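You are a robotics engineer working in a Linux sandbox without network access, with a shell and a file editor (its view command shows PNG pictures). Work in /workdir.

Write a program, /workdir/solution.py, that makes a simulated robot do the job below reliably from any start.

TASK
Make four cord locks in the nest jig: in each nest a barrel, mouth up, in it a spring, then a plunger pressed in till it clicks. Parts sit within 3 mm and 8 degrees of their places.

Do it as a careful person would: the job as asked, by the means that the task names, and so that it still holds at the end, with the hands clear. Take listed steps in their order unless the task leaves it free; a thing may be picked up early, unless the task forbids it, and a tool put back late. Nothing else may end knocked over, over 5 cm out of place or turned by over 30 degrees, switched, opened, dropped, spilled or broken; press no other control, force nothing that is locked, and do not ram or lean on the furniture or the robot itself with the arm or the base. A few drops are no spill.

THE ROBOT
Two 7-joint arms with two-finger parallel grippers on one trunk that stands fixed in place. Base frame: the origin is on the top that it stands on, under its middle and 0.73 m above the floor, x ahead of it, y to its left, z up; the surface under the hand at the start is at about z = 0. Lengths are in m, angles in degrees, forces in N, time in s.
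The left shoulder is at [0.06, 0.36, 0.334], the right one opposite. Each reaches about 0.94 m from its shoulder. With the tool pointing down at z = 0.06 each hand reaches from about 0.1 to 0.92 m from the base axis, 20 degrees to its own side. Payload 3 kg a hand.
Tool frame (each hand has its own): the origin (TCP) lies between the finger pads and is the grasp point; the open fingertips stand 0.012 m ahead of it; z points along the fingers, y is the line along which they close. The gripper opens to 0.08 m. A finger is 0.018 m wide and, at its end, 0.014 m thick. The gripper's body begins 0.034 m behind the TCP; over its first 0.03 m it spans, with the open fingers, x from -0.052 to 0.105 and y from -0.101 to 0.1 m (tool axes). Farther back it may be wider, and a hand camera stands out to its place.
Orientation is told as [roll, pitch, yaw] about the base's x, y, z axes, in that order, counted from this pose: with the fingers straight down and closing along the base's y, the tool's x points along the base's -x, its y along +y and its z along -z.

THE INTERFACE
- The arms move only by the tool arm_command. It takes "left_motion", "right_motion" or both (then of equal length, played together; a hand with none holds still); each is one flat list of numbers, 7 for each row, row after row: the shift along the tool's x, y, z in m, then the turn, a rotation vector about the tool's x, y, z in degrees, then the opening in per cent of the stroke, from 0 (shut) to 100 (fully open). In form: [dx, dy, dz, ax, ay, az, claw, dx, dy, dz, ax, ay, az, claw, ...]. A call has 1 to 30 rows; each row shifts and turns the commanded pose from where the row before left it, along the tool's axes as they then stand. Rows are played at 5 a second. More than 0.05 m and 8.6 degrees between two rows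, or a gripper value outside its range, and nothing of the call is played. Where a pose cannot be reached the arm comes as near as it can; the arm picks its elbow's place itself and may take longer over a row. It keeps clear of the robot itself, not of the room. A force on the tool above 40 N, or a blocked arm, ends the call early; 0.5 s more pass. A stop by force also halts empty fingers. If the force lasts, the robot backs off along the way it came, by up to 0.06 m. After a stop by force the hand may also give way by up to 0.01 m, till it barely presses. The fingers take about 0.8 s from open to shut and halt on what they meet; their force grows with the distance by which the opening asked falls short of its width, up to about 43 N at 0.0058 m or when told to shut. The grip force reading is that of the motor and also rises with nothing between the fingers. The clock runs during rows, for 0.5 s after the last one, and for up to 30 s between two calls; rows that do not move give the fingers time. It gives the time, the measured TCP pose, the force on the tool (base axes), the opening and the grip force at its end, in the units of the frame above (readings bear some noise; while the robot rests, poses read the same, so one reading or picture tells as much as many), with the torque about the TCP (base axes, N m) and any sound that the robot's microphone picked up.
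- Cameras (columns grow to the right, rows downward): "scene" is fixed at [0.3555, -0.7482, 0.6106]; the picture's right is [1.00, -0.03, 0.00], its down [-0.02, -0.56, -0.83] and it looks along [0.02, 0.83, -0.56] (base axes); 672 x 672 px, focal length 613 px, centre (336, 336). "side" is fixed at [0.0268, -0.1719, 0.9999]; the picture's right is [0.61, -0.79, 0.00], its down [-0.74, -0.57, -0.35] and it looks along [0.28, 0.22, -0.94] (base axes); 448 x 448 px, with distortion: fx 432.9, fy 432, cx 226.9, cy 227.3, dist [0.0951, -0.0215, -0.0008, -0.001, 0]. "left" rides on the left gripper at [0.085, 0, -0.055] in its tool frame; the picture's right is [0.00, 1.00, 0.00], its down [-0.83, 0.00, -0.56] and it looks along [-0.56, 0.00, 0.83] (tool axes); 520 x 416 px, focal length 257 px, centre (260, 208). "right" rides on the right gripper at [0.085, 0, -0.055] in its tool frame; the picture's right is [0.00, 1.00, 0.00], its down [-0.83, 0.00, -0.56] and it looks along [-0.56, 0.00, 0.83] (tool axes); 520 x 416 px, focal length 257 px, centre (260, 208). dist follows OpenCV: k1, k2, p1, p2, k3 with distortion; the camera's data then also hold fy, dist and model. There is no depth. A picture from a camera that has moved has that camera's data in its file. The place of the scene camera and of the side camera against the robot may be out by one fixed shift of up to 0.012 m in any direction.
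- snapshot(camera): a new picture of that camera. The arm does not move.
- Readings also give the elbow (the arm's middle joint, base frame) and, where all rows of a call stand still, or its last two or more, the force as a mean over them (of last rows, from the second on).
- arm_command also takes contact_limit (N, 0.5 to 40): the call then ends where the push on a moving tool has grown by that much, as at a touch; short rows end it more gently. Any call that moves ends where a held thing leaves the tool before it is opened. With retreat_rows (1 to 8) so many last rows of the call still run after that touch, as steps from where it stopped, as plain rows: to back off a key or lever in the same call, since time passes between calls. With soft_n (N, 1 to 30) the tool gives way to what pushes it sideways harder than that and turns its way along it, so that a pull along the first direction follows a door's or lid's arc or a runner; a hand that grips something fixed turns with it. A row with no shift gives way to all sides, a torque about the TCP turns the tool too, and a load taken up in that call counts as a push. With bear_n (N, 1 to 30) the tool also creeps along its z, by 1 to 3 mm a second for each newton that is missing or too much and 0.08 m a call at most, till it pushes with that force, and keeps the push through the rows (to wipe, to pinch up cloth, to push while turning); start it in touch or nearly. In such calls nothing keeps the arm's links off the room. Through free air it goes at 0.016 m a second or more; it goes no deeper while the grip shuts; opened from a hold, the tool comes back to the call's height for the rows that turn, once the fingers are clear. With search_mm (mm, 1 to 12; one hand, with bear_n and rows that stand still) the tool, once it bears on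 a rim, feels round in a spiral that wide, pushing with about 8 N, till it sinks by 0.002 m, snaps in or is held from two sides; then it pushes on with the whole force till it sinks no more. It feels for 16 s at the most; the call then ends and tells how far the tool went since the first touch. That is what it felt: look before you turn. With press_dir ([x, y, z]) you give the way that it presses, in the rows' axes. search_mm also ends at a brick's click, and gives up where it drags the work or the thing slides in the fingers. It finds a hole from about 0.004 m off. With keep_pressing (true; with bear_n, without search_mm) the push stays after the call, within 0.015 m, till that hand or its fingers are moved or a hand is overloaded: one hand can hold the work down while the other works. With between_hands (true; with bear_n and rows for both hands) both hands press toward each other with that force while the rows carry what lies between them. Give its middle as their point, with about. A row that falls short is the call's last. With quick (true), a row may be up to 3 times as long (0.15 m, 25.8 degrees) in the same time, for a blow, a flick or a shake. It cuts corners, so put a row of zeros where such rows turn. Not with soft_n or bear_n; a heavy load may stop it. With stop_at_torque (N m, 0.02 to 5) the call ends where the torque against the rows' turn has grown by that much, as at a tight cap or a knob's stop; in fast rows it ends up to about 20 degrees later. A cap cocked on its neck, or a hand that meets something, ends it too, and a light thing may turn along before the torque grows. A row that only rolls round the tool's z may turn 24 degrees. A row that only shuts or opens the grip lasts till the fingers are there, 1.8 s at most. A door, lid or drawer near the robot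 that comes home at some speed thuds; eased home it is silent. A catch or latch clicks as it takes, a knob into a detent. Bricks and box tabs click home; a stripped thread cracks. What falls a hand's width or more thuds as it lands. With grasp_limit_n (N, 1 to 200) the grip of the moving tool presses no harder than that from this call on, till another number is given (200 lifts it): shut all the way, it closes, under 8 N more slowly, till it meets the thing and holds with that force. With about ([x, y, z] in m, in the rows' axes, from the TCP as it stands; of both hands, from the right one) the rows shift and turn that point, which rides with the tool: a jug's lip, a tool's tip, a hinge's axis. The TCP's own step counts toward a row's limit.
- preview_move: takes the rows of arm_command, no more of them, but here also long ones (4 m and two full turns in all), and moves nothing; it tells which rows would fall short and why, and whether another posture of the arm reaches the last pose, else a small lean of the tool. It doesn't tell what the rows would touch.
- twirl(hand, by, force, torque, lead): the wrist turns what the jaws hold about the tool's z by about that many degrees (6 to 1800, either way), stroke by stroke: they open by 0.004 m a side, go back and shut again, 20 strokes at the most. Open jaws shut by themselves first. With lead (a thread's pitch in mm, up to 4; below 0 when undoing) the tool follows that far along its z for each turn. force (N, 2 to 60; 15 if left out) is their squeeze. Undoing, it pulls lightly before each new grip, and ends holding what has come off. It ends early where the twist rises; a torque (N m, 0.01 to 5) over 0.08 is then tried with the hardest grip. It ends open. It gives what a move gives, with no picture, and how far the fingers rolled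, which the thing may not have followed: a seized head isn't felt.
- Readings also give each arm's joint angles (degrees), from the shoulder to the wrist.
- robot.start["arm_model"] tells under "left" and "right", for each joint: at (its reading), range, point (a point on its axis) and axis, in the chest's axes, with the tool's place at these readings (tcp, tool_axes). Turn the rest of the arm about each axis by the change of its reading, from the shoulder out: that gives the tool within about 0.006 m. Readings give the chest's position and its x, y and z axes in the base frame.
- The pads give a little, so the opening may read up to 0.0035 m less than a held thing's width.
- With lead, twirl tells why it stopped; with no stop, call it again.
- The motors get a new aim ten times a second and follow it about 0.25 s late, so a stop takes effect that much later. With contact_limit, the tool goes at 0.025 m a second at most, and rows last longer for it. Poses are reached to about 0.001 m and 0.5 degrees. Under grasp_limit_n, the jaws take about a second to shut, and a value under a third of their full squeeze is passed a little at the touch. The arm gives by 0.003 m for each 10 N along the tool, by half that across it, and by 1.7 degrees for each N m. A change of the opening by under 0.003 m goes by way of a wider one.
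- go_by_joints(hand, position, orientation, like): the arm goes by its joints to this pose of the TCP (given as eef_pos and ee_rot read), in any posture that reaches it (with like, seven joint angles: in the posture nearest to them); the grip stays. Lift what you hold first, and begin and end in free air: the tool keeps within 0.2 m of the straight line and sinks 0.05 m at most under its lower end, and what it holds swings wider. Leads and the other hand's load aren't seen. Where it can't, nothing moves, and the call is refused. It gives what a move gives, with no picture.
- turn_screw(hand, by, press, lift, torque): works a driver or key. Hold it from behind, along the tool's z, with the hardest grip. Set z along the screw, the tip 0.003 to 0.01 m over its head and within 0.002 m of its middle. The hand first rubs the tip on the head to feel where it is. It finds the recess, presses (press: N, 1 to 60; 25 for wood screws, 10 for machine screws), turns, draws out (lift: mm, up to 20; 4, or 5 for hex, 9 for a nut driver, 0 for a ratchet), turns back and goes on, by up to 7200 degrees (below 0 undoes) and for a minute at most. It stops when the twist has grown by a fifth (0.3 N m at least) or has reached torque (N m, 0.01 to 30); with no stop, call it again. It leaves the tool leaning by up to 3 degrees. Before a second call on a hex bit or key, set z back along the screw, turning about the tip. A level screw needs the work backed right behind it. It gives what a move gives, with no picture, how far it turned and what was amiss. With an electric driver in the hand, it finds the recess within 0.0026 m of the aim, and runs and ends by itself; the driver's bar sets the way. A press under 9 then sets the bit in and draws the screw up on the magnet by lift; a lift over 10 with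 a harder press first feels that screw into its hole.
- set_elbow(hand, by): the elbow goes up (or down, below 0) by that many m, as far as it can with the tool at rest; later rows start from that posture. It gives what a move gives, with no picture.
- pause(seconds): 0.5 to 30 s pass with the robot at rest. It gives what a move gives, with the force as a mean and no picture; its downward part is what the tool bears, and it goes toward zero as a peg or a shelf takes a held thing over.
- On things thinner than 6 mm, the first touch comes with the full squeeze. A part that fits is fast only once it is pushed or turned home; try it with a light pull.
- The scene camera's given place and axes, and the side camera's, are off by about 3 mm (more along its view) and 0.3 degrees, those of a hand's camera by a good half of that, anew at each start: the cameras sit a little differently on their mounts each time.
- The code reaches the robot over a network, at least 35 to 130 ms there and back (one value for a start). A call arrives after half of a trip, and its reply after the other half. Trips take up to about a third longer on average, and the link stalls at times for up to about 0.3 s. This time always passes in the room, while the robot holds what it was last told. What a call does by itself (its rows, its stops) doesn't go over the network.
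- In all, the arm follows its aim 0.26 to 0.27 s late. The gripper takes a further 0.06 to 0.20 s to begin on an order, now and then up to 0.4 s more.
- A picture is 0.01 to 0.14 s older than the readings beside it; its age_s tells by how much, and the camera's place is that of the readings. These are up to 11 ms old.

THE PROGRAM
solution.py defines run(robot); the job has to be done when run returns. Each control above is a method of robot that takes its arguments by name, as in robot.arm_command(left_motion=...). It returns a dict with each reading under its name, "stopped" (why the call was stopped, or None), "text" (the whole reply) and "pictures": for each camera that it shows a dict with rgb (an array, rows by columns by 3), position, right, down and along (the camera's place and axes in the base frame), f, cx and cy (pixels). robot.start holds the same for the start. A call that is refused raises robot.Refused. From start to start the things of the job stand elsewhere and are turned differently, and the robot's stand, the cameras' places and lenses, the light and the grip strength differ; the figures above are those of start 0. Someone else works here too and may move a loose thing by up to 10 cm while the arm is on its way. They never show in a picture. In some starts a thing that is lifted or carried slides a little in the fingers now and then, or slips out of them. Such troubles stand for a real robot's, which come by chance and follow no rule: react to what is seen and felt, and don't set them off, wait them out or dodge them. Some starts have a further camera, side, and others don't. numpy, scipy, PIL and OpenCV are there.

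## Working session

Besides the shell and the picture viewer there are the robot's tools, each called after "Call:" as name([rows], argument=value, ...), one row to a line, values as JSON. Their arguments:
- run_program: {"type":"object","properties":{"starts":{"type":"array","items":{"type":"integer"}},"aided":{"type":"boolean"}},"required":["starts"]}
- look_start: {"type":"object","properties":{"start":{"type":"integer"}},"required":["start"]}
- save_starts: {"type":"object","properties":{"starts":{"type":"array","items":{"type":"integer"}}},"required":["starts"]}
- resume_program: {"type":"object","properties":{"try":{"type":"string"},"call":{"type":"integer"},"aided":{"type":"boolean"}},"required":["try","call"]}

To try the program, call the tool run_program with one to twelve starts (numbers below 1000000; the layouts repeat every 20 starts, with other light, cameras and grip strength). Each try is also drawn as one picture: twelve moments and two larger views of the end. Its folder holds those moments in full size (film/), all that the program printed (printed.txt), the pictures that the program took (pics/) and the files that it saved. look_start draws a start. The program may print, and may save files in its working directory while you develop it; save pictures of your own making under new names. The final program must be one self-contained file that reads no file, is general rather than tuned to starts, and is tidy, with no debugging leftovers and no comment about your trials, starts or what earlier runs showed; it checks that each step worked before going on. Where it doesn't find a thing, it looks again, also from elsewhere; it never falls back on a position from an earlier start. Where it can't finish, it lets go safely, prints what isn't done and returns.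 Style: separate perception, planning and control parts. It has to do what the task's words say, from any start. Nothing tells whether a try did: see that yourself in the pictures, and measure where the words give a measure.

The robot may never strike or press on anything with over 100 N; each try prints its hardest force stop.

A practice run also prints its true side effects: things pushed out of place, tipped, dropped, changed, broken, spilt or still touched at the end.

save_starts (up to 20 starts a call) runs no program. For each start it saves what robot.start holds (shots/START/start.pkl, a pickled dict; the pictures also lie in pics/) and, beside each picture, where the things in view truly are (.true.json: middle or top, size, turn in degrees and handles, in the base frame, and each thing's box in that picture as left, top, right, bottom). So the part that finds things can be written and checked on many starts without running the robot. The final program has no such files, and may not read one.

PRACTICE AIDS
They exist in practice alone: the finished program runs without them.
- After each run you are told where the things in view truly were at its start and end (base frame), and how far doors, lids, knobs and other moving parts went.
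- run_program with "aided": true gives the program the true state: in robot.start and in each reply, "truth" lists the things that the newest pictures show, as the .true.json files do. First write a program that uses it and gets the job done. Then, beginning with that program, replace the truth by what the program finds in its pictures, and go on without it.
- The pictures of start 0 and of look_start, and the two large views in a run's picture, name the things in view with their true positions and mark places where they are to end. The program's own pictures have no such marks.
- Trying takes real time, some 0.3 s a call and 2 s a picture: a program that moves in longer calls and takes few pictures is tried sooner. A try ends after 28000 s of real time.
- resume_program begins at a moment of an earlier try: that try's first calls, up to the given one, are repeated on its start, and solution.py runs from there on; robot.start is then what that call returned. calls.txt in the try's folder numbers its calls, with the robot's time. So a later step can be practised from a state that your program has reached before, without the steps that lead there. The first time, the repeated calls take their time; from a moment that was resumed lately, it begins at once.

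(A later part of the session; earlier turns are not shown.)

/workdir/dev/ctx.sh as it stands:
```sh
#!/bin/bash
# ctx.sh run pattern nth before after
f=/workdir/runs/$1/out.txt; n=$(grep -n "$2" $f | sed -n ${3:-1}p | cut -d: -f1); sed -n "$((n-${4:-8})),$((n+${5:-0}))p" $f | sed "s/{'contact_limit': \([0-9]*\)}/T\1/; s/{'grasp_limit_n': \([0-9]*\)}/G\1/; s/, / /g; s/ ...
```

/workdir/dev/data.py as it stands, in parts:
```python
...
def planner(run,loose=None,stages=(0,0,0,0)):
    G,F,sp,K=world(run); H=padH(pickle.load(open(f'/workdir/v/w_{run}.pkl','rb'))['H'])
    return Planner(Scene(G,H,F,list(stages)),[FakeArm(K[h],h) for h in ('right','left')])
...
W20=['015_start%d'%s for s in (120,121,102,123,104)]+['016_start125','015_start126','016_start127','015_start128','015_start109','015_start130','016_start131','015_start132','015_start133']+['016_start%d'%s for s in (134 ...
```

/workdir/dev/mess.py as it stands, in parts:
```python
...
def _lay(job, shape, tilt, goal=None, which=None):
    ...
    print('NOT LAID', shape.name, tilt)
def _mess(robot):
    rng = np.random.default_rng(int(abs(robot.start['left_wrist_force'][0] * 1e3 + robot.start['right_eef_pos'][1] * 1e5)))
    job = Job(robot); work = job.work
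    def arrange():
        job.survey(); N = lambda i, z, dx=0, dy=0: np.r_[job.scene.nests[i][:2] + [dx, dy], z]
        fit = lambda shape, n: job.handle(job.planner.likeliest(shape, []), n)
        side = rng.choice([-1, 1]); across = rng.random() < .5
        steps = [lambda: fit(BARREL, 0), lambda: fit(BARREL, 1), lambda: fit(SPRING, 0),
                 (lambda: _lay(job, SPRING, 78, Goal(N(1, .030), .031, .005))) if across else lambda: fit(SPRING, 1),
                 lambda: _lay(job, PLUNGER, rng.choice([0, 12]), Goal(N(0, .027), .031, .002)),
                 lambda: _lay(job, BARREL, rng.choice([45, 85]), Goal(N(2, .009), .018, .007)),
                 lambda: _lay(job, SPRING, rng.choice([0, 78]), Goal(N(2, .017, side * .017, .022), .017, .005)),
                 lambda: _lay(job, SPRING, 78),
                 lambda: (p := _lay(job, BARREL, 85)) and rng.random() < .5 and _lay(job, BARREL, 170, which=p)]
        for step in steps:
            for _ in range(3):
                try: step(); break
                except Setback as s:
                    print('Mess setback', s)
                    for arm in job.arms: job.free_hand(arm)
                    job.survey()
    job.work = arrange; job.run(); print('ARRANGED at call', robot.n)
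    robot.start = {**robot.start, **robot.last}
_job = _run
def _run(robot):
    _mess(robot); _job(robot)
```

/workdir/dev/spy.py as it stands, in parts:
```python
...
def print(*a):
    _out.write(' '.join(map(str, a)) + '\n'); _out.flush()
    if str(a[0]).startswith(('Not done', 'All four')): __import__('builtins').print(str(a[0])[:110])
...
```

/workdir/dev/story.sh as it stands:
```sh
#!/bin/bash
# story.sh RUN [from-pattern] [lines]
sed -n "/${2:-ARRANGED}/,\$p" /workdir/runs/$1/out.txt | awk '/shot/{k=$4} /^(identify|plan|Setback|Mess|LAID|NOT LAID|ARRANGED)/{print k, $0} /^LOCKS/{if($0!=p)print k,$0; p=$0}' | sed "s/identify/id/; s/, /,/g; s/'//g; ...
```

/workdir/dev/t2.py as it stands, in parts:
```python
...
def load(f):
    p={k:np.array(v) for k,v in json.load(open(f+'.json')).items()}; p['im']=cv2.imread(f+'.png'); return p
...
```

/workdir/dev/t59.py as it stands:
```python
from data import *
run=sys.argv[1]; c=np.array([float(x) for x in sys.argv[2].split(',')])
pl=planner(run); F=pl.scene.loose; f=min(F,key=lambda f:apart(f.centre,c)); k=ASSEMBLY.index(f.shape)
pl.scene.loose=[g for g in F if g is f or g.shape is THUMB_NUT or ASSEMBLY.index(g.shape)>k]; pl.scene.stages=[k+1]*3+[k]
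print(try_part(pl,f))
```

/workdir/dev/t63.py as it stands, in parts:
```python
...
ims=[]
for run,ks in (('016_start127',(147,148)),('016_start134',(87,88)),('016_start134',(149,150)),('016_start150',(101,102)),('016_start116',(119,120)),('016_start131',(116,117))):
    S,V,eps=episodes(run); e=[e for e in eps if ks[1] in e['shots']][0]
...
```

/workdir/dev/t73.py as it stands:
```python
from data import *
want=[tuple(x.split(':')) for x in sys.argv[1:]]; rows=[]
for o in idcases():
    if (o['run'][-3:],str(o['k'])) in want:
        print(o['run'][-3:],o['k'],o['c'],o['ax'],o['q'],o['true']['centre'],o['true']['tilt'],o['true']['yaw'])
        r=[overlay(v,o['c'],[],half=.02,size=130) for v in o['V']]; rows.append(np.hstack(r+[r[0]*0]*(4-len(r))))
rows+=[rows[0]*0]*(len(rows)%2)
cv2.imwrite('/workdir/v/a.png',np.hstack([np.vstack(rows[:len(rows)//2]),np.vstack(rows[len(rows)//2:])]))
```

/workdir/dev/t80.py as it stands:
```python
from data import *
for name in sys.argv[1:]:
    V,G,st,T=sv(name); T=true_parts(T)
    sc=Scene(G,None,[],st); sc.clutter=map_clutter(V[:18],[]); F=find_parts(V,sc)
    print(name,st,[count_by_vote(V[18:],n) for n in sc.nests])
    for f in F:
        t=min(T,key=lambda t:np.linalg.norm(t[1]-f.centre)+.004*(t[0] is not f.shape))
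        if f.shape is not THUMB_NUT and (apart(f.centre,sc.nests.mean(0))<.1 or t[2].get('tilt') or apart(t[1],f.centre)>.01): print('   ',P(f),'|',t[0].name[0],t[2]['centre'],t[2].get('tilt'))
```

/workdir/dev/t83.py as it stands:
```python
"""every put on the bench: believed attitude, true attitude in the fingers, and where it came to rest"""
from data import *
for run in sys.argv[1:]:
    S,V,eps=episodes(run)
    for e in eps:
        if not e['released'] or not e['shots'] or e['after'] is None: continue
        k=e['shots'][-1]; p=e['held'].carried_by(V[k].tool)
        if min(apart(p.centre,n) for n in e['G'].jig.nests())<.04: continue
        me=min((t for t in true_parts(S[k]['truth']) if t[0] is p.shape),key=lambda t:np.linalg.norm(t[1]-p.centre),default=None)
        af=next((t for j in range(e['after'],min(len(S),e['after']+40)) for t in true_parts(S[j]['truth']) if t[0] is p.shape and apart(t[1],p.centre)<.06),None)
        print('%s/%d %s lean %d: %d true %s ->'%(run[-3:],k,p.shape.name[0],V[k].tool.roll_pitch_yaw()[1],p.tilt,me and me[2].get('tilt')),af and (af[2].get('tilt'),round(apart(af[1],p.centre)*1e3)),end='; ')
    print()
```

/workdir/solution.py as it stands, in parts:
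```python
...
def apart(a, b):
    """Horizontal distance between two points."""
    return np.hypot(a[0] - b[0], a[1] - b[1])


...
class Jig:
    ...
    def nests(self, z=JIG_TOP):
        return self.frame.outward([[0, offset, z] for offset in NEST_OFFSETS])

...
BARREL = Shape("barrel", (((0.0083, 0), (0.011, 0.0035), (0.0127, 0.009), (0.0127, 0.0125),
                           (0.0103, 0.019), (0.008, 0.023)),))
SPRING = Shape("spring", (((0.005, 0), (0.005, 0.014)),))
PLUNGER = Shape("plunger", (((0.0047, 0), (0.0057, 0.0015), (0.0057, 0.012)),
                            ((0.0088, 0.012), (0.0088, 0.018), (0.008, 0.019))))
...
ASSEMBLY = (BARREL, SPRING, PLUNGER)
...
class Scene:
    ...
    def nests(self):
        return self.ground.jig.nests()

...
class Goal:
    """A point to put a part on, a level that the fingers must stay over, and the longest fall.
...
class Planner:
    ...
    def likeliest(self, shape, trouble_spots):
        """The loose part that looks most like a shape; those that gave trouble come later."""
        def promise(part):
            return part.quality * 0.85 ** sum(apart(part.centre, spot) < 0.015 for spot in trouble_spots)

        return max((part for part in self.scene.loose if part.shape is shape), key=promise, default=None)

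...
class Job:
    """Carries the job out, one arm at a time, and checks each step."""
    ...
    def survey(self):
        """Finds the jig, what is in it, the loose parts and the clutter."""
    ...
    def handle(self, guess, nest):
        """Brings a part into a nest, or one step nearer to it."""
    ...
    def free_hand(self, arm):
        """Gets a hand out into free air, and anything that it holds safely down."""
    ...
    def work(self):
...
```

```bash
cd /workdir && python3 - <<'E'
s=open('dev/mess.py').read()
s=s[:s.index('def _mess(robot)')]+'''def _mess(robot):
    rng = np.random.default_rng(int(abs(robot.start['left_wrist_force'][0] * 1e3 + robot.start['right_eef_pos'][1] * 1e5)))
    key = np.array(robot.start['right_eef_pos'] + robot.start['left_eef_pos'])
    layout = int(np.argmin(np.linalg.norm(np.array(_KEYS) - key, axis=1)))
    variant = _VARIANTS.get(layout, 'A'); print('LAID variant', variant, layout)
    job = Job(robot); work = job.work
    def arrange():
        job.survey(); N = lambda i, z, dx=0, dy=0: np.r_[job.scene.nests[i][:2] + [dx, dy], z]
        def fit(shape, n):
            def go():
                while job.stages[n] <= ASSEMBLY.index(shape): job.handle(job.planner.likeliest(shape, []), n)
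            return go
        side = rng.choice([-1, 1])
        unpressed = lambda t: lambda: _lay(job, PLUNGER, t, Goal(N(0, .027), .031, .002))
        on_jig = lambda sh, t: lambda: _lay(job, sh, t, Goal(N(1, .017, side * .017, .022), .017, .007))
        on_mouth = lambda sh, t: lambda: _lay(job, sh, t, Goal(N(1, .030), .031, .007))
        bench = lambda sh, t: lambda: _lay(job, sh, t)
        in_nest = lambda t: lambda: _lay(job, BARREL, t, Goal(N(3, .009), .018, .009))
        steps = dict(A=[fit(BARREL, 0), fit(SPRING, 0), unpressed(0), bench(SPRING, 78), bench(BARREL, 85)],
                     B=[fit(BARREL, 1), fit(BARREL, 2), in_nest(85), on_jig(SPRING, 0)],
                     C=[fit(BARREL, 1), on_jig(SPRING, 78), bench(BARREL, 60)],
                     D=[fit(BARREL, 1), on_mouth(SPRING, 78), in_nest(45)],
                     E=[fit(BARREL, 0), fit(BARREL, 1), fit(SPRING, 0), on_jig(PLUNGER, 75), unpressed(12)],
                     F=[fit(BARREL, 1), fit(SPRING, 1), on_mouth(PLUNGER, 60), bench(SPRING, 78)])[variant]
        for step in steps:
            for _ in range(3):
                try: step(); break
                except Setback as s:
                    print('Mess setback', s)
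                    for arm in job.arms: job.free_hand(arm)
                    job.survey()
        print('ARRANGED at call', robot.n); job.surveys = 4; job.vain_surveys = 0
        work()
    job.work = arrange; job.run()
_run = _mess
'''
import pickle
keys=[]
for i in range(20):
    st=pickle.load(open(f'shots/{i}/start.pkl','rb')); keys.append(list(st['right_eef_pos'])+list(st['left_eef_pos']))
s+='_KEYS = %s\n'%keys
s+="_VARIANTS = {15:'A',19:'B',10:'C',6:'D',1:'E',3:'F',12:'A',13:'B',8:'C',7:'D',16:'E',11:'F'}\n"
open('dev/mess.py','w').write(s)
import numpy as np
for r in ('016_start115','016_start150','016_start143'):
    st=pickle.load(open(f'runs/{r}/start.pkl','rb')); d=np.linalg.norm(np.array(keys)-(st['right_eef_pos']+st['left_eef_pos']),axis=1); print(d.argmin(),d.min())
E
cat src/*.py dev/spy.py dev/mess.py > solution.py; python3 -c "
import ast;ast.parse(open('solution.py').read())"; cd dev; python3 t80.py 119_1 150_2; python3 t59.py 016_start115 0.3,0.3
```

```text
12 0.07546780770633263
1 0.08908462269101221
13 0.08757054299249264
119_1 [0, 0, 0, 0] [3, 0, 2, 0]
    barrel [0.3036, 0.0216, 0.0201] [0.0, 0.0, 1.0] tilt 0 q 0.92 | b [0.304, 0.022, 0.021] 49
    barrel [0.3061, -0.0683, 0.0221] [-0.0, -0.0, -1.0] tilt 180 q 0.87 | b [0.305, -0.068, 0.02] 0
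    barrel [0.4485, 0.3396, 0.0115] [0.0, 0.0, 1.0] tilt 0 q 1.43 | b [0.448, 0.341, 0.012] 90
    spring [0.3066, -0.0228, 0.031] [1.0, 0.0, 0.0] tilt 90 q 0.97 | s [0.303, -0.022, 0.032] None
    spring [0.2891, 0.0439, 0.024] [0.0, 0.0, 1.0] tilt 0 q 0.41 | s [0.289, 0.044, 0.027] None
150_2 [0, 2, 0, 0] [3, 2, 0, 0]
    barrel [0.1933, 0.0739, 0.0127] [0.71, -0.71, 0.0] tilt 90 q 1.47 | b [0.192, 0.075, 0.012] 90
    plunger [0.3065, -0.0704, 0.0277] [0.0, 0.0, 1.0] tilt 0 q 1.07 | p [0.305, -0.068, 0.034] 0
    barrel [0.3059, 0.0224, 0.0221] [0.71, 0.71, 0.0] tilt 90 q 0.75 | b [0.305, 0.023, 0.021] 90
    plunger [0.2365, -0.0633, 0.0095] [0.0, 0.0, 1.0] tilt 0 q 1.66 | p [0.235, -0.063, 0.01] 0
    spring [0.2889, 0.0436, 0.024] [0.0, 0.0, 1.0] tilt 0 q 0.46 | s [0.289, 0.044, 0.02] 0
(np.float64(2.6447558235603794), 'b [0.418 0.252] 0 l c2.6 l0/0 x0 h0.09 nest 3 r2,3 v2,1 3s')
```

```bash
cd /workdir/dev && python3 - <<'E'
from data import *
keys=[[f.centre[:2].round(3).tolist() for f in planner(r).scene.loose if f.shape in (BARREL,PLUNGER)] for r in W20]
s=open('mess.py').read()
s=re.sub(r'_KEYS = .*\n','_KEYS = %s\n'%keys,s)
a=s.index("    key = np.array"); b=s.index("    job = Job(robot)")
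s=s[:a]+s[b:]
s=s.replace("        def fit(shape, n):","""        layout = int(np.argmax([sum(min(apart(k, p.centre) for p in job.scene.loose) < .01 for k in K) for K in _KEYS]))
        variant = _VARIANTS.get(layout, 'A'); print('LAID variant', variant, layout)
        def fit(shape, n):""")
open('mess.py','w').write(s)
E
cd ..; cat src/*.py dev/spy.py dev/mess.py > solution.py; python3 -c "
import solution"
```

```text
(no output)
```

Call:
run_program(starts=[115,119,150,126,121,123,132,133], aided=true)

```text
start 115: the program ran to its end; ended at 1042 s after 625 calls; force stops 0; side effects: none; picture: runs/018_start115/film.png
truly, at the start (base frame, m): big ball barrel middle [0.419, 0.253, 0.012], turned 26.0 degrees; big ball barrel middle [0.16, -0.162, 0.012], turned 137.0 degrees; big ball barrel middle [0.164, 0.257, 0.012], turned -42.0 degrees; big ball barrel middle [0.373, 0.005, 0.012], turned 40.0 degrees; big plunger middle [0.383, -0.067, 0.01], turned -28.0 degrees; big plunger middle [0.197, -0.239, 0.01], turned 133.0 degrees; big plunger middle [0.288, -0.281, 0.01], turned -107.0 degrees; big plunger middle [0.137, -0.026, 0.01], turned 155.0 degrees; set of cord locks leaflet middle [0.557, -0.031, 0.133], turned -86.0 degrees; spacer sleeve middle [0.375, -0.34, 0.038], turned 90.0 degrees; spacer sleeve middle [0.375, -0.4, 0.038], turned 90.0 degrees; palm press leaflet middle [0.554, -0.54, 0.133], turned -90.0 degrees; red barrel tray middle [0.315, 0.195, 0.006], turned -90.0 degrees; spring and plunger holder middle [0.33, -0.195, 0.006], turned -90.0 degrees; black thumb nut middle [0.315, -0.395, 0.008], turned 90.0 degrees; black thumb nut middle [0.27, -0.34, 0.008], turned 90.0 degrees
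truly, at the end (base frame, m): big ball barrel middle [0.304, 0.068, 0.02], turned -95.0 degrees; big ball barrel middle [0.304, -0.022, 0.02], turned -176.0 degrees; big ball barrel middle [0.305, 0.022, 0.02], turned 98.0 degrees; big ball barrel middle [0.305, -0.067, 0.02], turned 39.0 degrees; big plunger middle [0.305, -0.067, 0.033], turned -12.0 degrees; big plunger middle [0.305, 0.022, 0.033], turned 103.0 degrees; big plunger middle [0.304, -0.022, 0.033], turned -137.0 degrees; big plunger middle [0.304, 0.068, 0.033], turned 125.0 degrees; palm press leaflet middle [0.554, -0.54, 0.133], turned -90.0 degrees; spacer sleeve middle [0.375, -0.4, 0.038], turned 90.0 degrees; spacer sleeve middle [0.375, -0.34, 0.038], turned 90.0 degrees; steel ram middle [0.38, -0.755, 0.057], turned 90.0 degrees; black thumb nut middle [0.315, -0.395, 0.008], turned 90.0 degrees; green press bridge middle [0.315, -0.68, 0.012], turned 0.0 degrees; brass nest die middle [0.255, -0.405, 0.01], turned 90.0 degrees; ram holder middle [0.38, -0.755, 0.019], turned -90.0 degrees
truly, parts that move: short steel spring coils slides from 0 (shut) to 7 (open) mm: 0 at the start, 0 to 0.5 on the way, 0.3 at the end
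All four cord locks are made.

start 119: the program ran to its end; ended at 985 s after 634 calls; force stops 0; side effects: none; picture: runs/018_start119/film.png
truly, at the start (base frame, m): big ball barrel middle [0.205, -0.027, 0.012], turned -136.0 degrees; short steel spring middle [0.414, -0.052, 0.003], turned -8.0 degrees; big ball barrel middle [0.164, -0.108, 0.012], turned 49.0 degrees; big ball barrel middle [0.155, 0.004, 0.012], turned 5.0 degrees; big ball barrel middle [0.164, 0.105, 0.012], turned -162.0 degrees; big plunger middle [0.084, -0.215, 0.01], turned -73.0 degrees; big plunger middle [0.245, -0.079, 0.01], turned 46.0 degrees; big plunger middle [0.37, -0.085, 0.01], turned 137.0 degrees; big plunger middle [0.321, -0.314, 0.01], turned 35.0 degrees; spacer sleeve middle [0.375, -0.34, 0.038], turned 90.0 degrees; spacer sleeve middle [0.375, -0.4, 0.038], turned 90.0 degrees; set of cord locks leaflet middle [0.579, -0.039, 0.133], turned -78.0 degrees; short steel spring coils middle [0.339, -0.276, 0.01], slid to 0.0 (shut 0.0, open 0.007); palm press leaflet middle [0.554, -0.54, 0.133], turned -90.0 degrees; black thumb nut middle [0.315, -0.395, 0.008], turned 90.0 degrees; spring and plunger holder middle [0.33, -0.195, 0.006], turned -90.0 degrees
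truly, at the end (base frame, m): big ball barrel middle [0.305, -0.023, 0.02], turned -151.0 degrees; big ball barrel middle [0.306, 0.023, 0.02], turned 94.0 degrees; short steel spring middle [0.305, 0.022, 0.014], turned -85.0 degrees; big ball barrel middle [0.305, 0.067, 0.02], turned -102.0 degrees; big ball barrel middle [0.305, -0.068, 0.02], turned -174.0 degrees; short steel spring middle [0.305, 0.066, 0.014], turned 102.0 degrees; big plunger middle [0.305, 0.067, 0.033], turned 48.0 degrees; big plunger middle [0.305, -0.068, 0.033], turned 75.0 degrees; big plunger middle [0.305, -0.023, 0.033], turned 93.0 degrees; big plunger middle [0.306, 0.023, 0.033], turned 5.0 degrees; palm press leaflet middle [0.554, -0.54, 0.133], turned -90.0 degrees; spacer sleeve middle [0.375, -0.4, 0.038], turned 90.0 degrees; spacer sleeve middle [0.375, -0.34, 0.038], turned 90.0 degrees; steel ram middle [0.38, -0.755, 0.057], turned 90.0 degrees; black thumb nut middle [0.315, -0.395, 0.008], turned 90.0 degrees; funnel and spout holder middle [0.335, 0.69, 0.009], turned -90.0 degrees
truly, parts that move: short steel spring coils slides from 0 (shut) to 7 (open) mm: 0 at the start, 0 to 0.5 on the way, 0.3 at the end
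All four cord locks are made.

start 150: the program ran to its end; ended at 1689 s after 1025 calls; force stops 0; side effects: none; picture: runs/018_start150/film.png
truly, at the start (base frame, m): big ball barrel middle [0.174, -0.122, 0.012], turned -146.0 degrees; big ball barrel middle [0.387, 0.062, 0.012], turned 40.0 degrees; short steel spring middle [0.433, -0.165, 0.003], turned 148.0 degrees; big ball barrel middle [0.353, 0.319, 0.012], turned 67.0 degrees; big ball barrel middle [0.38, 0.271, 0.012], turned -163.0 degrees; short steel spring middle [0.278, -0.268, 0.003], turned 20.0 degrees; big plunger middle [0.233, 0.004, 0.01], turned -64.0 degrees; big plunger middle [0.389, -0.29, 0.01], turned -45.0 degrees; big plunger middle [0.235, -0.063, 0.01], turned -170.0 degrees; big plunger middle [0.355, -0.115, 0.01], turned 168.0 degrees; set of cord locks leaflet middle [0.568, 0.111, 0.133], turned -75.0 degrees; palm press leaflet middle [0.554, -0.54, 0.133], turned -90.0 degrees; spacer sleeve middle [0.375, -0.34, 0.038], turned 90.0 degrees; spacer sleeve middle [0.375, -0.4, 0.038], turned 90.0 degrees; short steel spring coils middle [0.433, -0.165, 0.01], slid to 0.0 (shut 0.0, open 0.007); short steel spring coils middle [0.397, 0.109, 0.01], slid to 0.0 (shut 0.0, open 0.007)
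truly, at the end (base frame, m): big ball barrel middle [0.305, -0.067, 0.02], turned -116.0 degrees; big ball barrel middle [0.305, -0.023, 0.02], turned 22.0 degrees; big ball barrel middle [0.305, 0.068, 0.02], turned -162.0 degrees; big ball barrel middle [0.305, 0.022, 0.02], turned 9.0 degrees; short steel spring middle [0.292, -0.002, 0.022], turned -159.0 degrees; big plunger middle [0.233, 0.004, 0.01], turned -64.0 degrees; big plunger middle [0.389, -0.29, 0.01], turned -45.0 degrees; big plunger middle [0.235, -0.063, 0.01], turned -170.0 degrees; big plunger middle [0.355, -0.115, 0.01], turned 168.0 degrees; palm press leaflet middle [0.554, -0.54, 0.133], turned -90.0 degrees; spacer sleeve middle [0.375, -0.4, 0.038], turned 90.0 degrees; spacer sleeve middle [0.375, -0.34, 0.038], turned 90.0 degrees; steel ram middle [0.38, -0.755, 0.057], turned 90.0 degrees; black thumb nut middle [0.315, -0.395, 0.008], turned 90.0 degrees; funnel and spout holder middle [0.335, 0.69, 0.009], turned -90.0 degrees; green press bridge middle [0.315, -0.68, 0.012], turned 0.0 degrees
truly, parts that move: short steel spring coils slides from 0 (shut) to 7 (open) mm: 0 at the start, 0 to 0.1 on the way, 0 at the end
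Not done: nest 1 has no plunger; nest 2 has no plunger; nest 3 has no plunger; nest 4 has no spring.

start 126: the program ran to its end; ended at 1046 s after 651 calls; force stops 0; side effects: none; picture: runs/018_start126/film.png
truly, at the start (base frame, m): big ball barrel middle [0.393, 0.039, 0.012], turned 167.0 degrees; short steel spring middle [0.175, -0.109, 0.003], turned -158.0 degrees; big ball barrel middle [0.181, 0.076, 0.012], turned -119.0 degrees; short steel spring middle [0.177, -0.174, 0.003], turned -20.0 degrees; big ball barrel middle [0.451, 0.211, 0.012], turned -43.0 degrees; short steel spring middle [0.406, -0.122, 0.003], turned -54.0 degrees; big ball barrel middle [0.376, 0.087, 0.012], turned -176.0 degrees; short steel spring middle [0.384, -0.071, 0.003], turned 25.0 degrees; big plunger middle [0.135, -0.088, 0.01], turned -176.0 degrees; big plunger middle [0.122, -0.014, 0.01], turned 28.0 degrees; big plunger middle [0.411, -0.292, 0.01], turned 120.0 degrees; big plunger middle [0.207, -0.033, 0.01], turned 21.0 degrees; set of cord locks leaflet middle [0.569, -0.047, 0.133], turned -96.0 degrees; spacer sleeve middle [0.375, -0.34, 0.038], turned 90.0 degrees; short steel spring coils middle [0.406, -0.122, 0.01], slid to 0.0 (shut 0.0, open 0.007); spacer sleeve middle [0.375, -0.4, 0.038], turned 90.0 degrees
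truly, at the end (base frame, m): big ball barrel middle [0.306, -0.022, 0.02], turned 167.0 degrees; big ball barrel middle [0.305, 0.023, 0.02], turned -93.0 degrees; big ball barrel middle [0.305, -0.066, 0.02], turned -107.0 degrees; big ball barrel middle [0.305, 0.068, 0.02], turned 117.0 degrees; big plunger middle [0.305, 0.023, 0.033], turned -161.0 degrees; big plunger middle [0.305, 0.068, 0.033], turned 58.0 degrees; big plunger middle [0.306, -0.022, 0.033], turned 165.0 degrees; big plunger middle [0.305, -0.066, 0.033], turned 51.0 degrees; palm press leaflet middle [0.554, -0.54, 0.133], turned -90.0 degrees; spacer sleeve middle [0.375, -0.4, 0.038], turned 90.0 degrees; spacer sleeve middle [0.375, -0.34, 0.038], turned 90.0 degrees; steel ram middle [0.38, -0.755, 0.057], turned 90.0 degrees; black thumb nut middle [0.315, -0.395, 0.008], turned 90.0 degrees; funnel and spout holder middle [0.335, 0.69, 0.009], turned -90.0 degrees; green press bridge middle [0.315, -0.68, 0.012], turned 0.0 degrees; brass nest die middle [0.255, -0.405, 0.01], turned 90.0 degrees
truly, parts that move: short steel spring coils slides from 0 (shut) to 7 (open) mm: 0 at the start, 0 to 0.5 on the way, 0.3 at the end
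All four cord locks are made.

start 121: the program ran to its end; ended at 1618 s after 944 calls; force stops 0; side effects: none; picture: runs/018_start121/film.png
truly, at the start (base frame, m): big ball barrel middle [0.294, 0.137, 0.016], turned 79.0 degrees; short steel spring middle [0.388, -0.202, 0.003], turned -13.0 degrees; big ball barrel middle [0.398, 0.207, 0.012], turned 71.0 degrees; big ball barrel middle [0.379, -0.12, 0.012], turned -19.0 degrees; big ball barrel middle [0.179, -0.014, 0.012], turned 45.0 degrees; short steel spring middle [0.409, -0.406, 0.003], turned 102.0 degrees; big plunger middle [0.201, -0.122, 0.01], turned 138.0 degrees; big plunger middle [0.257, -0.085, 0.01], turned 22.0 degrees; big plunger middle [0.206, -0.165, 0.01], turned -29.0 degrees; big plunger middle [0.407, -0.061, 0.01], turned -167.0 degrees; set of cord locks leaflet middle [0.587, -0.082, 0.133], turned -98.0 degrees; spacer sleeve middle [0.375, -0.44, 0.038], turned 90.0 degrees; short steel spring coils middle [0.388, -0.202, 0.01], slid to 0.0 (shut 0.0, open 0.007); spring and plunger holder middle [0.33, -0.295, 0.006], turned -90.0 degrees; short steel spring coils middle [0.409, -0.406, 0.01], slid to 0.0 (shut 0.0, open 0.007); short steel spring coils middle [0.407, -0.166, 0.01], slid to 0.0 (shut 0.0, open 0.007)
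truly, at the end (base frame, m): big ball barrel middle [0.305, -0.077, 0.02], turned 49.0 degrees; big ball barrel middle [0.305, -0.122, 0.02], turned -19.0 degrees; big ball barrel middle [0.306, -0.167, 0.02], turned 24.0 degrees; big ball barrel middle [0.305, -0.033, 0.02], turned -51.0 degrees; big plunger middle [0.291, -0.101, 0.025], turned 31.0 degrees; big plunger middle [0.305, -0.122, 0.033], turned -24.0 degrees; big plunger middle [0.305, -0.077, 0.033], turned -14.0 degrees; big plunger middle [0.305, -0.167, 0.034], turned -110.0 degrees; spacer sleeve middle [0.375, -0.5, 0.038], turned 90.0 degrees; palm press leaflet middle [0.554, -0.64, 0.133], turned -90.0 degrees; spacer sleeve middle [0.375, -0.44, 0.038], turned 90.0 degrees; black thumb nut middle [0.315, -0.495, 0.008], turned 90.0 degrees; funnel and spout holder middle [0.335, 0.59, 0.009], turned -90.0 degrees; brass nest die middle [0.255, -0.505, 0.01], turned 90.0 degrees; black thumb nut middle [0.27, -0.44, 0.008], turned 90.0 degrees; spring and plunger holder middle [0.33, -0.295, 0.006], turned -90.0 degrees
truly, parts that move: short steel spring coils slides from 0 (shut) to 7 (open) mm: 0 at the start, 0 to 0.5 on the way, 0 at the end
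Not done: nest 1 has a plunger that has not clicked; nest 4 has no plunger.

start 123: the program ran to its end; ended at 1449 s after 929 calls; force stops 0; side effects: none; picture: runs/018_start123/film.png
truly, at the start (base frame, m): big ball barrel middle [0.186, -0.104, 0.012], turned -74.0 degrees; big ball barrel middle [0.102, 0.129, 0.012], turned -176.0 degrees; big ball barrel middle [0.283, 0.324, 0.012], turned -21.0 degrees; big ball barrel middle [0.32, 0.275, 0.012], turned -85.0 degrees; big plunger middle [0.346, 0.055, 0.01], turned -36.0 degrees; big plunger middle [0.386, 0.002, 0.01], turned 42.0 degrees; big plunger middle [0.346, -0.057, 0.01], turned -127.0 degrees; big plunger middle [0.326, 0.103, 0.01], turned -7.0 degrees; set of cord locks leaflet middle [0.529, -0.043, 0.133], turned -90.0 degrees; spacer sleeve middle [0.325, -0.34, 0.038], turned 90.0 degrees; spring and plunger holder middle [0.28, -0.195, 0.006], turned -90.0 degrees; spacer sleeve middle [0.325, -0.4, 0.038], turned 90.0 degrees; short steel spring coils middle [0.297, 0.033, 0.01], slid to 0.0 (shut 0.0, open 0.007); red barrel tray middle [0.265, 0.195, 0.006], turned -90.0 degrees; palm press leaflet middle [0.504, -0.54, 0.133], turned -90.0 degrees
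truly, at the end (base frame, m): big ball barrel middle [0.255, 0.068, 0.02], turned -179.0 degrees; big ball barrel middle [0.255, 0.022, 0.02], turned -118.0 degrees; big ball barrel middle [0.255, -0.068, 0.02], turned -18.0 degrees; big ball barrel middle [0.255, -0.022, 0.02], turned 75.0 degrees; big plunger middle [0.046, 0.01, 0.009], turned 90.0 degrees; big plunger middle [0.255, 0.068, 0.033], turned -3.0 degrees; big plunger middle [0.255, -0.022, 0.033], turned -171.0 degrees; big plunger middle [0.255, -0.068, 0.033], turned -7.0 degrees; palm press leaflet middle [0.504, -0.54, 0.133], turned -90.0 degrees; spacer sleeve middle [0.325, -0.4, 0.038], turned 90.0 degrees; spacer sleeve middle [0.325, -0.34, 0.038], turned 90.0 degrees; steel ram middle [0.33, -0.755, 0.057], turned 90.0 degrees; black thumb nut middle [0.265, -0.395, 0.008], turned 90.0 degrees; funnel and spout holder middle [0.285, 0.69, 0.009], turned -90.0 degrees; green press bridge middle [0.265, -0.68, 0.012], turned 0.0 degrees; ram holder middle [0.33, -0.755, 0.019], turned -90.0 degrees
truly, parts that move: short steel spring coils slides from 0 (shut) to 7 (open) mm: 0 at the start, 0 to 0.5 on the way, 0.3 at the end
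Not done: nest 3 has no spring.

start 132: the program ran to its end; ended at 1197 s after 765 calls; force stops 0; side effects: none; picture: runs/018_start132/film.png
truly, at the start (base frame, m): big ball barrel middle [0.207, -0.01, 0.012], turned -142.0 degrees; short steel spring middle [0.367, -0.095, 0.003], turned -60.0 degrees; big ball barrel middle [0.244, 0.15, 0.016], turned 173.0 degrees; big ball barrel middle [0.428, -0.036, 0.012], turned -17.0 degrees; short steel spring middle [0.41, 0.059, 0.003], turned 50.0 degrees; big ball barrel middle [0.316, 0.319, 0.012], turned -166.0 degrees; short steel spring middle [0.432, 0.002, 0.003], turned -171.0 degrees; big plunger middle [0.225, -0.095, 0.01], turned -176.0 degrees; big plunger middle [0.376, -0.044, 0.01], turned 39.0 degrees; big plunger middle [0.061, -0.211, 0.01], turned 94.0 degrees; big plunger middle [0.491, -0.24, 0.01], turned -92.0 degrees; set of cord locks leaflet middle [0.576, 0.036, 0.133], turned -86.0 degrees; short steel spring coils middle [0.432, 0.002, 0.01], slid to 0.0 (shut 0.0, open 0.007); spring and plunger holder middle [0.33, -0.195, 0.006], turned -90.0 degrees; spacer sleeve middle [0.375, -0.34, 0.038], turned 90.0 degrees; short steel spring coils middle [0.41, 0.059, 0.01], slid to 0.0 (shut 0.0, open 0.007)
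truly, at the end (base frame, m): big ball barrel middle [0.305, 0.068, 0.02], turned 51.0 degrees; big ball barrel middle [0.306, 0.023, 0.02], turned 133.0 degrees; big ball barrel middle [0.305, -0.067, 0.02], turned -17.0 degrees; big ball barrel middle [0.305, -0.023, 0.02], turned -17.0 degrees; big plunger middle [0.305, -0.023, 0.033], turned -130.0 degrees; big plunger middle [0.305, -0.067, 0.033], turned 43.0 degrees; big plunger middle [0.305, 0.068, 0.033], turned 76.0 degrees; big plunger middle [0.306, 0.023, 0.033], turned -58.0 degrees; palm press leaflet middle [0.554, -0.54, 0.133], turned -90.0 degrees; spacer sleeve middle [0.375, -0.4, 0.038], turned 90.0 degrees; spacer sleeve middle [0.375, -0.34, 0.038], turned 90.0 degrees; steel ram middle [0.38, -0.755, 0.057], turned 90.0 degrees; black thumb nut middle [0.315, -0.395, 0.008], turned 90.0 degrees; funnel and spout holder middle [0.335, 0.69, 0.009], turned -90.0 degrees; green press bridge middle [0.315, -0.68, 0.012], turned 0.0 degrees; brass nest die middle [0.255, -0.405, 0.01], turned 90.0 degrees
truly, parts that move: short steel spring coils slides from 0 (shut) to 7 (open) mm: 0 at the start, 0 to 0.5 on the way, 0.3 at the end
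All four cord locks are made.

start 133: the program ran to its end; ended at 1528 s after 953 calls; force stops 0; side effects: none; picture: runs/018_start133/film.png
truly, at the start (base frame, m): big ball barrel middle [0.234, 0.299, 0.012], turned -120.0 degrees; short steel spring middle [0.054, -0.122, 0.003], turned 125.0 degrees; big ball barrel middle [0.217, 0.115, 0.012], turned -93.0 degrees; short steel spring middle [0.375, -0.032, 0.003], turned 120.0 degrees; big ball barrel middle [0.177, 0.267, 0.012], turned -22.0 degrees; short steel spring middle [0.437, -0.07, 0.003], turned 69.0 degrees; big ball barrel middle [0.217, -0.003, 0.012], turned 167.0 degrees; short steel spring middle [0.123, -0.123, 0.003], turned -135.0 degrees; big plunger middle [0.327, -0.327, 0.01], turned 32.0 degrees; big plunger middle [0.172, 0.027, 0.01], turned 121.0 degrees; big plunger middle [0.387, -0.28, 0.01], turned -161.0 degrees; big plunger middle [0.391, 0.076, 0.01], turned 3.0 degrees; set of cord locks leaflet middle [0.579, 0.062, 0.133], turned -88.0 degrees; short steel spring coils middle [0.437, -0.07, 0.01], slid to 0.0 (shut 0.0, open 0.007); short steel spring coils middle [0.375, -0.032, 0.01], slid to 0.0 (shut 0.0, open 0.007); red barrel tray middle [0.315, 0.195, 0.006], turned -90.0 degrees
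truly, at the end (base frame, m): big ball barrel middle [0.305, 0.067, 0.02], turned -140.0 degrees; short steel spring middle [0.29, 0.354, 0.005], turned -76.0 degrees; big ball barrel middle [0.304, 0.022, 0.02], turned -90.0 degrees; big ball barrel middle [0.305, -0.067, 0.02], turned -7.0 degrees; big ball barrel middle [0.305, -0.023, 0.02], turned 145.0 degrees; big plunger middle [0.305, -0.023, 0.033], turned -13.0 degrees; big plunger middle [0.304, 0.022, 0.033], turned -149.0 degrees; big plunger middle [0.387, -0.28, 0.01], turned -161.0 degrees; big plunger middle [0.305, -0.067, 0.033], turned 32.0 degrees; palm press leaflet middle [0.554, -0.54, 0.133], turned -90.0 degrees; spacer sleeve middle [0.375, -0.4, 0.038], turned 90.0 degrees; spacer sleeve middle [0.375, -0.34, 0.038], turned 90.0 degrees; steel ram middle [0.38, -0.755, 0.057], turned 90.0 degrees; black thumb nut middle [0.315, -0.395, 0.008], turned 90.0 degrees; funnel and spout holder middle [0.335, 0.69, 0.009], turned -90.0 degrees; green press bridge middle [0.315, -0.68, 0.012], turned 0.0 degrees
truly, parts that move: short steel spring coils slides from 0 (shut) to 7 (open) mm: 0 at the start, 0 to 0.5 on the way, 0 at the end
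Not done: nest 4 has no spring.
```

```bash
cd /workdir && for s in 115 119 126 132; do echo "== $s"; dev/story.sh 018_start$s LAID 200 | grep -vE "tilt 0|plan|LOCKS|id 2" | cut -c1-70; done; echo; for s in 150 133; do echo "== $s"; dev/story.sh 018_start$s ARRANGED 200 | grep -vE "tilt 0|plan.*\],[0-3],|LOCKS|id 2" | head -14; done
```

```text
== 115
 LAID variant A 15
42 LAID plunger 0 [ 0.304  -.067  0.027 ]
47 LAID spring 78 [.192 0.07  0.   ]
52 LAID barrel 85 [.142 0.158 0.   ]
52 ARRANGED at call 176
97 id 4 barrel [.141,.155,.012] [.854,-.521,-.006] tilt 90 q 1.67
122 id 4 spring [.195,.064,.005] [-.795,.598,-.101] tilt 96 q 0.17
122  the spring is not where it was seen.
152 id 4 spring [.195,.065,.005] [-.736,.676,-.031] tilt 92 q 0.30
159 id 4 spring [.443,.340,.005] [.454,.891,.006] tilt 90 q 0.37
== 119
 LAID variant B 19
28 Mess setback the barrel slipped out of the fingers
87 LAID barrel 85 [.305 0.066 0.009 ]
92 LAID spring 0 [ 0.288 -.001  0.017 ]
92 ARRANGED at call 271
122 id 4 barrel [.305,.065,.020] [.973,-.191,-.131] tilt 98 q 1.26
135 id 4 barrel [.480,.310,.012] [-.052,-.999,.0] tilt 90 q 1.46
== 126
 LAID variant D 6
39 LAID spring 78 [ 0.305  -.021  0.03  ]
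44 LAID barrel 45 [.305 0.068 0.009 ]
44 ARRANGED at call 143
74 id 4 barrel [.305,.068,.021] [.044,-.906,.42] tilt 65 q 1.29
78 id 4 barrel [.305,.068,.021] [.09,-.91,.405] tilt 66 q 1.48
84  the fingers did not close on the barrel.
145 id 4 barrel [.458,.335,.013] [.754,.434,.493] tilt 60 q 1.80
== 132
 LAID variant A 12
42 LAID plunger 0 [ 0.305 -.066  0.027 ]
47 LAID spring 78 [ 0.186 -.16   0.   ]
52 LAID barrel 85 [.382 0.236 0.   ]
52 ARRANGED at call 166
94 id 4 barrel [.379,.237,.012] [.521,.853,-.017] tilt 91 q 1.55
101 id 4 barrel [.482,.379,.012] [.0,1.0,.0] tilt 90 q 1.50
102  the barrel slipped out of the fingers.
132 id 4 barrel [.468,.270,.011] [-.0,-.0,-1.0] tilt 180 q 1.52
139 id 4 barrel [.386,.341,.012] [.506,.861,-.056] tilt 93 q 1.50
146 id 4 barrel [.385,.344,.011] [-.0,-.0,-1.0] tilt 180 q 1.56
153 id 4 barrel [.390,.349,.013] [-.485,-.748,.453] tilt 63 q 1.66
178 id 4 spring [.185,-.160,.005] [.825,.562,-.061] tilt 94 q 0.50
185 id 4 spring [.494,.394,.005] [.726,.681,-.099] tilt 96 q 0.40
192 id 4 spring [.429,.380,.006] [.734,.659,.164] tilt 81 q 0.34
214 id 1 plunger [.062,-.210,.011] [-.684,-.598,-.419] tilt 115 q 1.68
214 id 1 plunger [.062,-.210,.011] [-.684,-.598,-.419] tilt 115 q 1.68
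222  the plunger has slid in the fingers.

== 150
 ARRANGED at call 256
128 id 4 barrel [.463,.380,.013] [.146,.89,.432] tilt 64 q 1.80
128 plan (left,lean,38,.0,put,[.0,-26.0,-165.0],[.324,.38,.0],None,2.2)
129  the barrel slipped out of the fingers.
159 id 4 barrel [.434,.370,.013] [.539,-.573,.618] tilt 52 q 1.65
159 plan (left,lean,0,.0,put,[.0,.0,60.0],[.166,-.132,.0],None,2.6)
166 id 4 barrel [.168,-.135,.013] [-.37,-.819,.439] tilt 64 q 1.65
166 plan (left,lean,0,.0,put,[-.0,51.0,45.0],[.29,.356,.0],None,5.0)
200 id 4 spring [.292,.001,.022] [-.323,.945,-.043] tilt 92 q 0.51
200 plan None
200  no way was found to take the spring.
230 id 4 spring [.292,.000,.022] [-.605,.79,-.101] tilt 96 q 0.46
230 plan None
230  no way was found to take the spring.
== 133
 ARRANGED at call 155
80 id 4 barrel [.304,.066,.020] [.749,.662,.031] tilt 88 q 1.26
80 plan (left,lean,0,.0,put,[.0,.0,-60.0],[.452,.38,.0],None,3.0)
93 id 4 barrel [.452,.379,.012] [-.15,.988,.033] tilt 88 q 1.60
93 plan (left,lean,-33,.0,put,[.0,50.0,60.0],[.406,.38,.0],None,2.9)
118 id 1 spring [.050,-.122,.005] [.985,-.172,.0] tilt 90 q 0.76
118 id 1 spring [.050,-.122,.005] [.985,-.172,.0] tilt 90 q 0.76
118 plan (left,lean,49,-.007,put,[.0,-32.0,-165.0],[.29,.354,.0],None,8.0)
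125 id 4 spring [.321,-.002,.022] [-.223,.974,-.04] tilt 92 q 0.86
125 plan None
125  no way was found to take the spring.
175  a spring is missing.
205 id 4 spring [.293,.353,.006] [.963,.218,.158] tilt 81 q 0.10
205  the spring is not where it was seen.
```

```bash
cd /workdir && dev/ctx.sh 018_start132 "slipped out" 1 8 -3; dev/ctx.sh 018_start150 "slipped out" 1 8 -3;  dev/ctx.sh 018_start119 "slipped out" 1 8 -3; cd dev; (python3 mkid.py 018_start115 018_start119 018_start121 018_start123 & python3 mkid.py 018_start126 018_start132 018_start133 018_start150; wait) | cut -c1-400; python3 t73.py 132:214 133:118 115:122 133:205 132:185 132:192
```

```text
 . 310 t484 l 1 x [0. 0. 0.] G20 -> [482.1 385.9 16.8] [0.0 -33.0 -90.0] F [0.3 -0.2 -0.1] w 25.4 
HELD barrel [-0.00243 0.0 0.00647] [0.8387 0.0 -0.5446]
 . 311 t486 l 7 x [-41. -0.1 -62.7] -> [481.3 385.2 92.7] [0.0 -33.0 -90.1] F [0.5 0.4 0.0] w 25.4 
 . go_by_joints REFUSED it found no way there; nothing moved {'position': [0.283 0.381 0.092] 'orientation': [0.0 52.0 15.0] 'like': [-9.152 10.276 0.202 152.25 5.043 69.
 . 312 t489 l J [0 0 0 0 0 0 0] -> [384.5 360.9 130.2] [-38.9 2.0 -38.9] F [0.5 0.3 0.5] w 25.4 
 . 313 t492 l J [ 1 0 -2 0 0 0 0] -> [282.3 381.6 91.7] [0.4 52.0 15.6] F [0.2 0.3 -0.4] w 0.1 ['heard: thud' 'stopped (left hand): the held thing left the tool; the comm
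relocate 5 [0.1 0. 0. ] 1.55
 . 374 t600 l 8 x [-45.1 -0.1 57.7] T5 -> [464.3 384.5 18.7] [0.2 37.9 80.8] F [0.0 0.8 0.8] w 32.7 
 . 375 t600 l 1 x [-0.5 0.1 0.6] -> [464.0 384.6 17.7] [0.2 37.9 80.8] F [0.6 -0.2 0.8] w 32.7 
 . 376 t602 l 1 x [0. 0. 0.] G20 -> [464.1 384.7 17.8] [0.2 37.9 80.8] F [0.3 -0.3 0.4] w 25.4 
HELD barrel [-0.00013 -0.0 0.00575] [-0.4462 0.0008 -0.8949]
 . 377 t604 l 7 x [ 45.6 0. -58.3] -> [464.5 383.9 91.6] [0.3 37.9 80.8] F [0.3 -0.3 0.1] w 3.0 
 . 75 t111 r 1 x [-0.1 0.6 0.8] -> [204.0 -27.1 18.9] [0.0 0.2 179.9] F [-0.9 0.4 -0.8] w 33.0 
 . 76 t112 r 1 x [ 0.6 0.8 -0.4] -> [204.3 -28.7 19.0] [0.0 0.2 179.9] F [0.2 -0.1 0.4] w 33.0 
 . 77 t114 r 1 x [0. 0. 0.] G20 -> [204.4 -28.7 19.7] [0.0 0.2 179.9] F [0.2 0.1 -0.3] w 24.6 
HELD barrel [0.00038 -0.0 0.00821] [0.0035 0.0 -1.0]
 . 78 t116 r 6 x [ -0.5 -1.5 -71.8] -> [204.0 -30.2 92.0] [0.0 0.2 179.9] F [-0.6 0.5 -0.3] w 24.6 
 . 79 t118 r J [ 2 0 -1 0 0 0 0] -> [305.3 -23.8 92.3] [0.0 0.1 164.8] F [0.0 -0.4 -0.3] w 0.5 ['stopped (right hand): the held thing left the tool; the commanded pose is
115 97:b90/b90 122:s95/s92 152:s91/s92 159:s89/s90
119 122:b97/b81 135:b90/b90
121 131:p69/p73 161:p71/p73 207:p69/p73 253:p71/p73 299:p71/p73 345:p73/p73
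123 102:b90/b90 286:s75/s91
126 74:b65/b62 78:b66/b62 145:b60/b62
132 94:b90/b90 101:b90/b90 132:b180/b180 139:b93/b90 146:b180/b180 153:b63/b64 185:s95/s92 192:s80/s90
133 80:b88/b90 93:b88/b90 205:s80/s91 296:s80/s91
150 128:b64/b64 159:b51/b64 166:b63/b64 200:s92/s91 230:s95/s91 276:s95/s91 322:s94/s91 368:s93/s91
115 122 [0.1957 0.0649 0.0057] [-0.795  0.598 -0.101] 0.17 [0.194, 0.067, 0.005] 92 -134.0
132 185 [0.4946 0.3947 0.0057] [ 0.726  0.681 -0.099] 0.4 [0.492, 0.392, 0.005] 92 -51.0
132 192 [0.4291 0.3803 0.0061] [0.734 0.659 0.164] 0.34 [0.426, 0.378, 0.005] 90 -45.0
132 214 [ 0.0621 -0.2108  0.0116] [-0.684 -0.598 -0.419] 1.68 [0.061, -0.211, 0.01] 0 94.0
133 118 [ 0.0508 -0.1224  0.005 ] [ 0.985 -0.172  0.   ] 0.76 [0.054, -0.122, 0.003] 0 125.0
133 205 [0.2933 0.3538 0.006 ] [0.963 0.218 0.158] 0.1 [0.29, 0.354, 0.005] 91 -76.0
```

View /workdir/v/a.png

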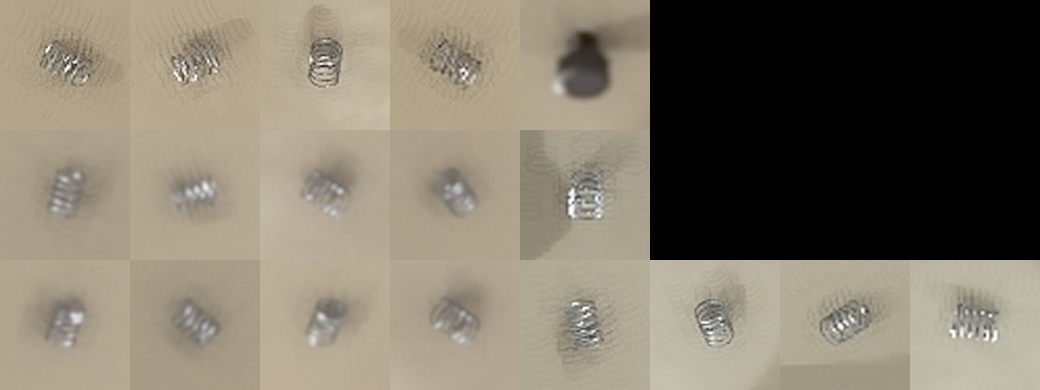

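```bash
cd /workdir && for s in 121 123; do echo "== $s"; dev/story.sh 018_start$s ARRANGED 200 | grep -vE "tilt 0|plan.*\],[0-3],|id 2" | head -16 | cut -c1-70| grep -v "LOCKS \[[0-3],[0-3],[01],[01]"; done; dev/ctx.sh 018_start121 "did not click" 1 4 0;  dev/ctx.sh 018_start126 "did not close" 1 6 -2; cd dev; python3 t83.py 018_start115 018_start132 018_start133 018_start150
```

```text
== 121
 ARRANGED at call 169
103 LOCKS [3,2,2,1]
112 LOCKS [3,2,2,2]
118 LOCKS [3,3,2,2]
127 LOCKS [3,3,3,2]
131 id 4 plunger [.292,-.101,.025] [-.392,.853,.346] tilt 70 q 1.66
131 plan None
131  no way was found to take the plunger.
161 id 4 plunger [.292,-.101,.024] [-.48,.818,.317] tilt 72 q 1.61
161 plan None
161  no way was found to take the plunger.
207 id 4 plunger [.292,-.100,.024] [-.438,.829,.346] tilt 70 q 1.49
== 123
 ARRANGED at call 149
77 id 4 barrel [.255,-.021,.023] [.978,-.134,.161] tilt 81 q 1.18
77 plan (left,lean,49,-.005,put,[.0,-32.0,-150.0],[.438,.316,.0],None,
102 id 4 barrel [.437,.319,.012] [.871,.491,.0] tilt 90 q 1.62
102 plan (left,lean,-33,-.003,put,[-.0,52.0,45.0],[.438,.32,.0],None,3
114  the barrel does not sit in its place.
140 LOCKS [1,1,1,2]
149 LOCKS [2,1,1,2]
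155 LOCKS [2,2,1,2]
161 LOCKS [3,2,1,2]
167 LOCKS [3,3,1,2]
173 LOCKS [3,3,1,3]
relocate 1 [ 0.4 -0.2 0. ] 1.85
relocate 3 [ 0.1 -0.1 0. ] 1.89
 . 250 t395 l 8 x [-18.7 -0. 69.3] T5 -> [182.1 75.6 20.0] [-0.2 15.0 -30.1] F [0.2 -0.4 -0.2] w 33.1 
 . 251 t396 l 1 x [-0.7 -0. 0.4] -> [182.3 75.5 18.5] [-0.2 14.9 -30.1] F [-0.2 0.3 -0.4] w 33.1 
 . 252 t398 l 1 x [0. 0. 0.] G20 -> [182.3 75.5 18.4] [-0.2 14.9 -30.1] F [0.5 0.3 -1.1] w 0.0 
115/47 s lean 49: 78 true 78 -> (92, 4); 115/52 b lean 52: 84 true 85 -> (90, 3); 115/100 b lean -32: 9 true 9 -> (0, 2); 115/155 s lean 0: 91 true 90 -> (90, 4); 115/162 s lean -31: 8 true 10 -> (0, 1); 
132/47 s lean 49: 78 true 78 -> (92, 5); 132/52 b lean 52: 85 true 85 -> (90, 3); 132/97 b lean 0: 90 true 90 -> (90, 1); 132/135 b lean 50: 96 true 96 -> (90, 2); 132/142 b lean 51: 9 true 174 -> (180, 2); 132/149 b lean 51: 95 true 96 -> (64, 7); 132/156 b lean -24: 0 true 2 -> (0, 2); 132/181 s lean -31: 12 true 9 -> (92, 17); 132/188 s lean 0: 95 true 90 -> (90, 4); 132/195 s lean -31: 0 true 10 -> (0, 0); 132/217 p lean 49: 114 true 0 -> (0, 4); 132/224 p lean 15: 0 true 0 -> (0, 0); 
133/83 b lean 0: 88 true 89 -> (90, 1); 133/96 b lean 50: 4 true 7 -> (0, 2); 133/121 s lean -32: 8 true 81 -> (91, 0); 
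150/86 b lean 45: 60 true 60 -> (64, 3); 150/162 b lean 0: 51 true 63 -> (64, 3); 150/169 b lean 50: 13 true 7 -> (0, 1); sed: invalid option -- '4'
Usage: sed [OPTION]... {script-only-if-no-other-script} [input-file]...

  -n, --quiet, --silent
                 suppress automatic printing of pattern space
      --debug
                 annotate program execution
  -e script, --expression=script
                 add the script to the commands to be executed
  -f script-file, --file=script-file
                 add the contents of script-file to the commands to be executed
  --follow-symlinks
                 follow symlinks when processing in place
  -i[SUFFIX], --in-place[=SUFFIX]
                 edit files in place (makes backup if SUFFIX supplied)
  -l N, --line-length=N
                 specify the desired line-wrap length for the 'l' command
  --posix
                 disable all GNU extensions.
  -E, -r, --regexp-extended
                 use extended regular expressions in the script
                 (for portability use POSIX -E).
  -s, --separate
                 consider files as separate rather than as a single,
                 continuous long stream.
      --sandbox
                 operate in sandbox mode (disable e/r/w commands).
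  -u, --unbuffered
                 load minimal amounts of data from the input files and flush
                 the output buffers more often
  -z, --null-data
                 separate lines by NUL characters
      --help     display this help and exit
      --version  output version information and exit

If no -e, --expression, -f, or --file option is given, then the first
non-option argument is taken as the sed script to interpret.  All
remaining arguments are names of input files; if no input files are
specified, then the standard input is read.

GNU sed home page: <https://www.gnu.org/software/sed/>.
General help using GNU software: <https://www.gnu.org/gethelp/>.
```

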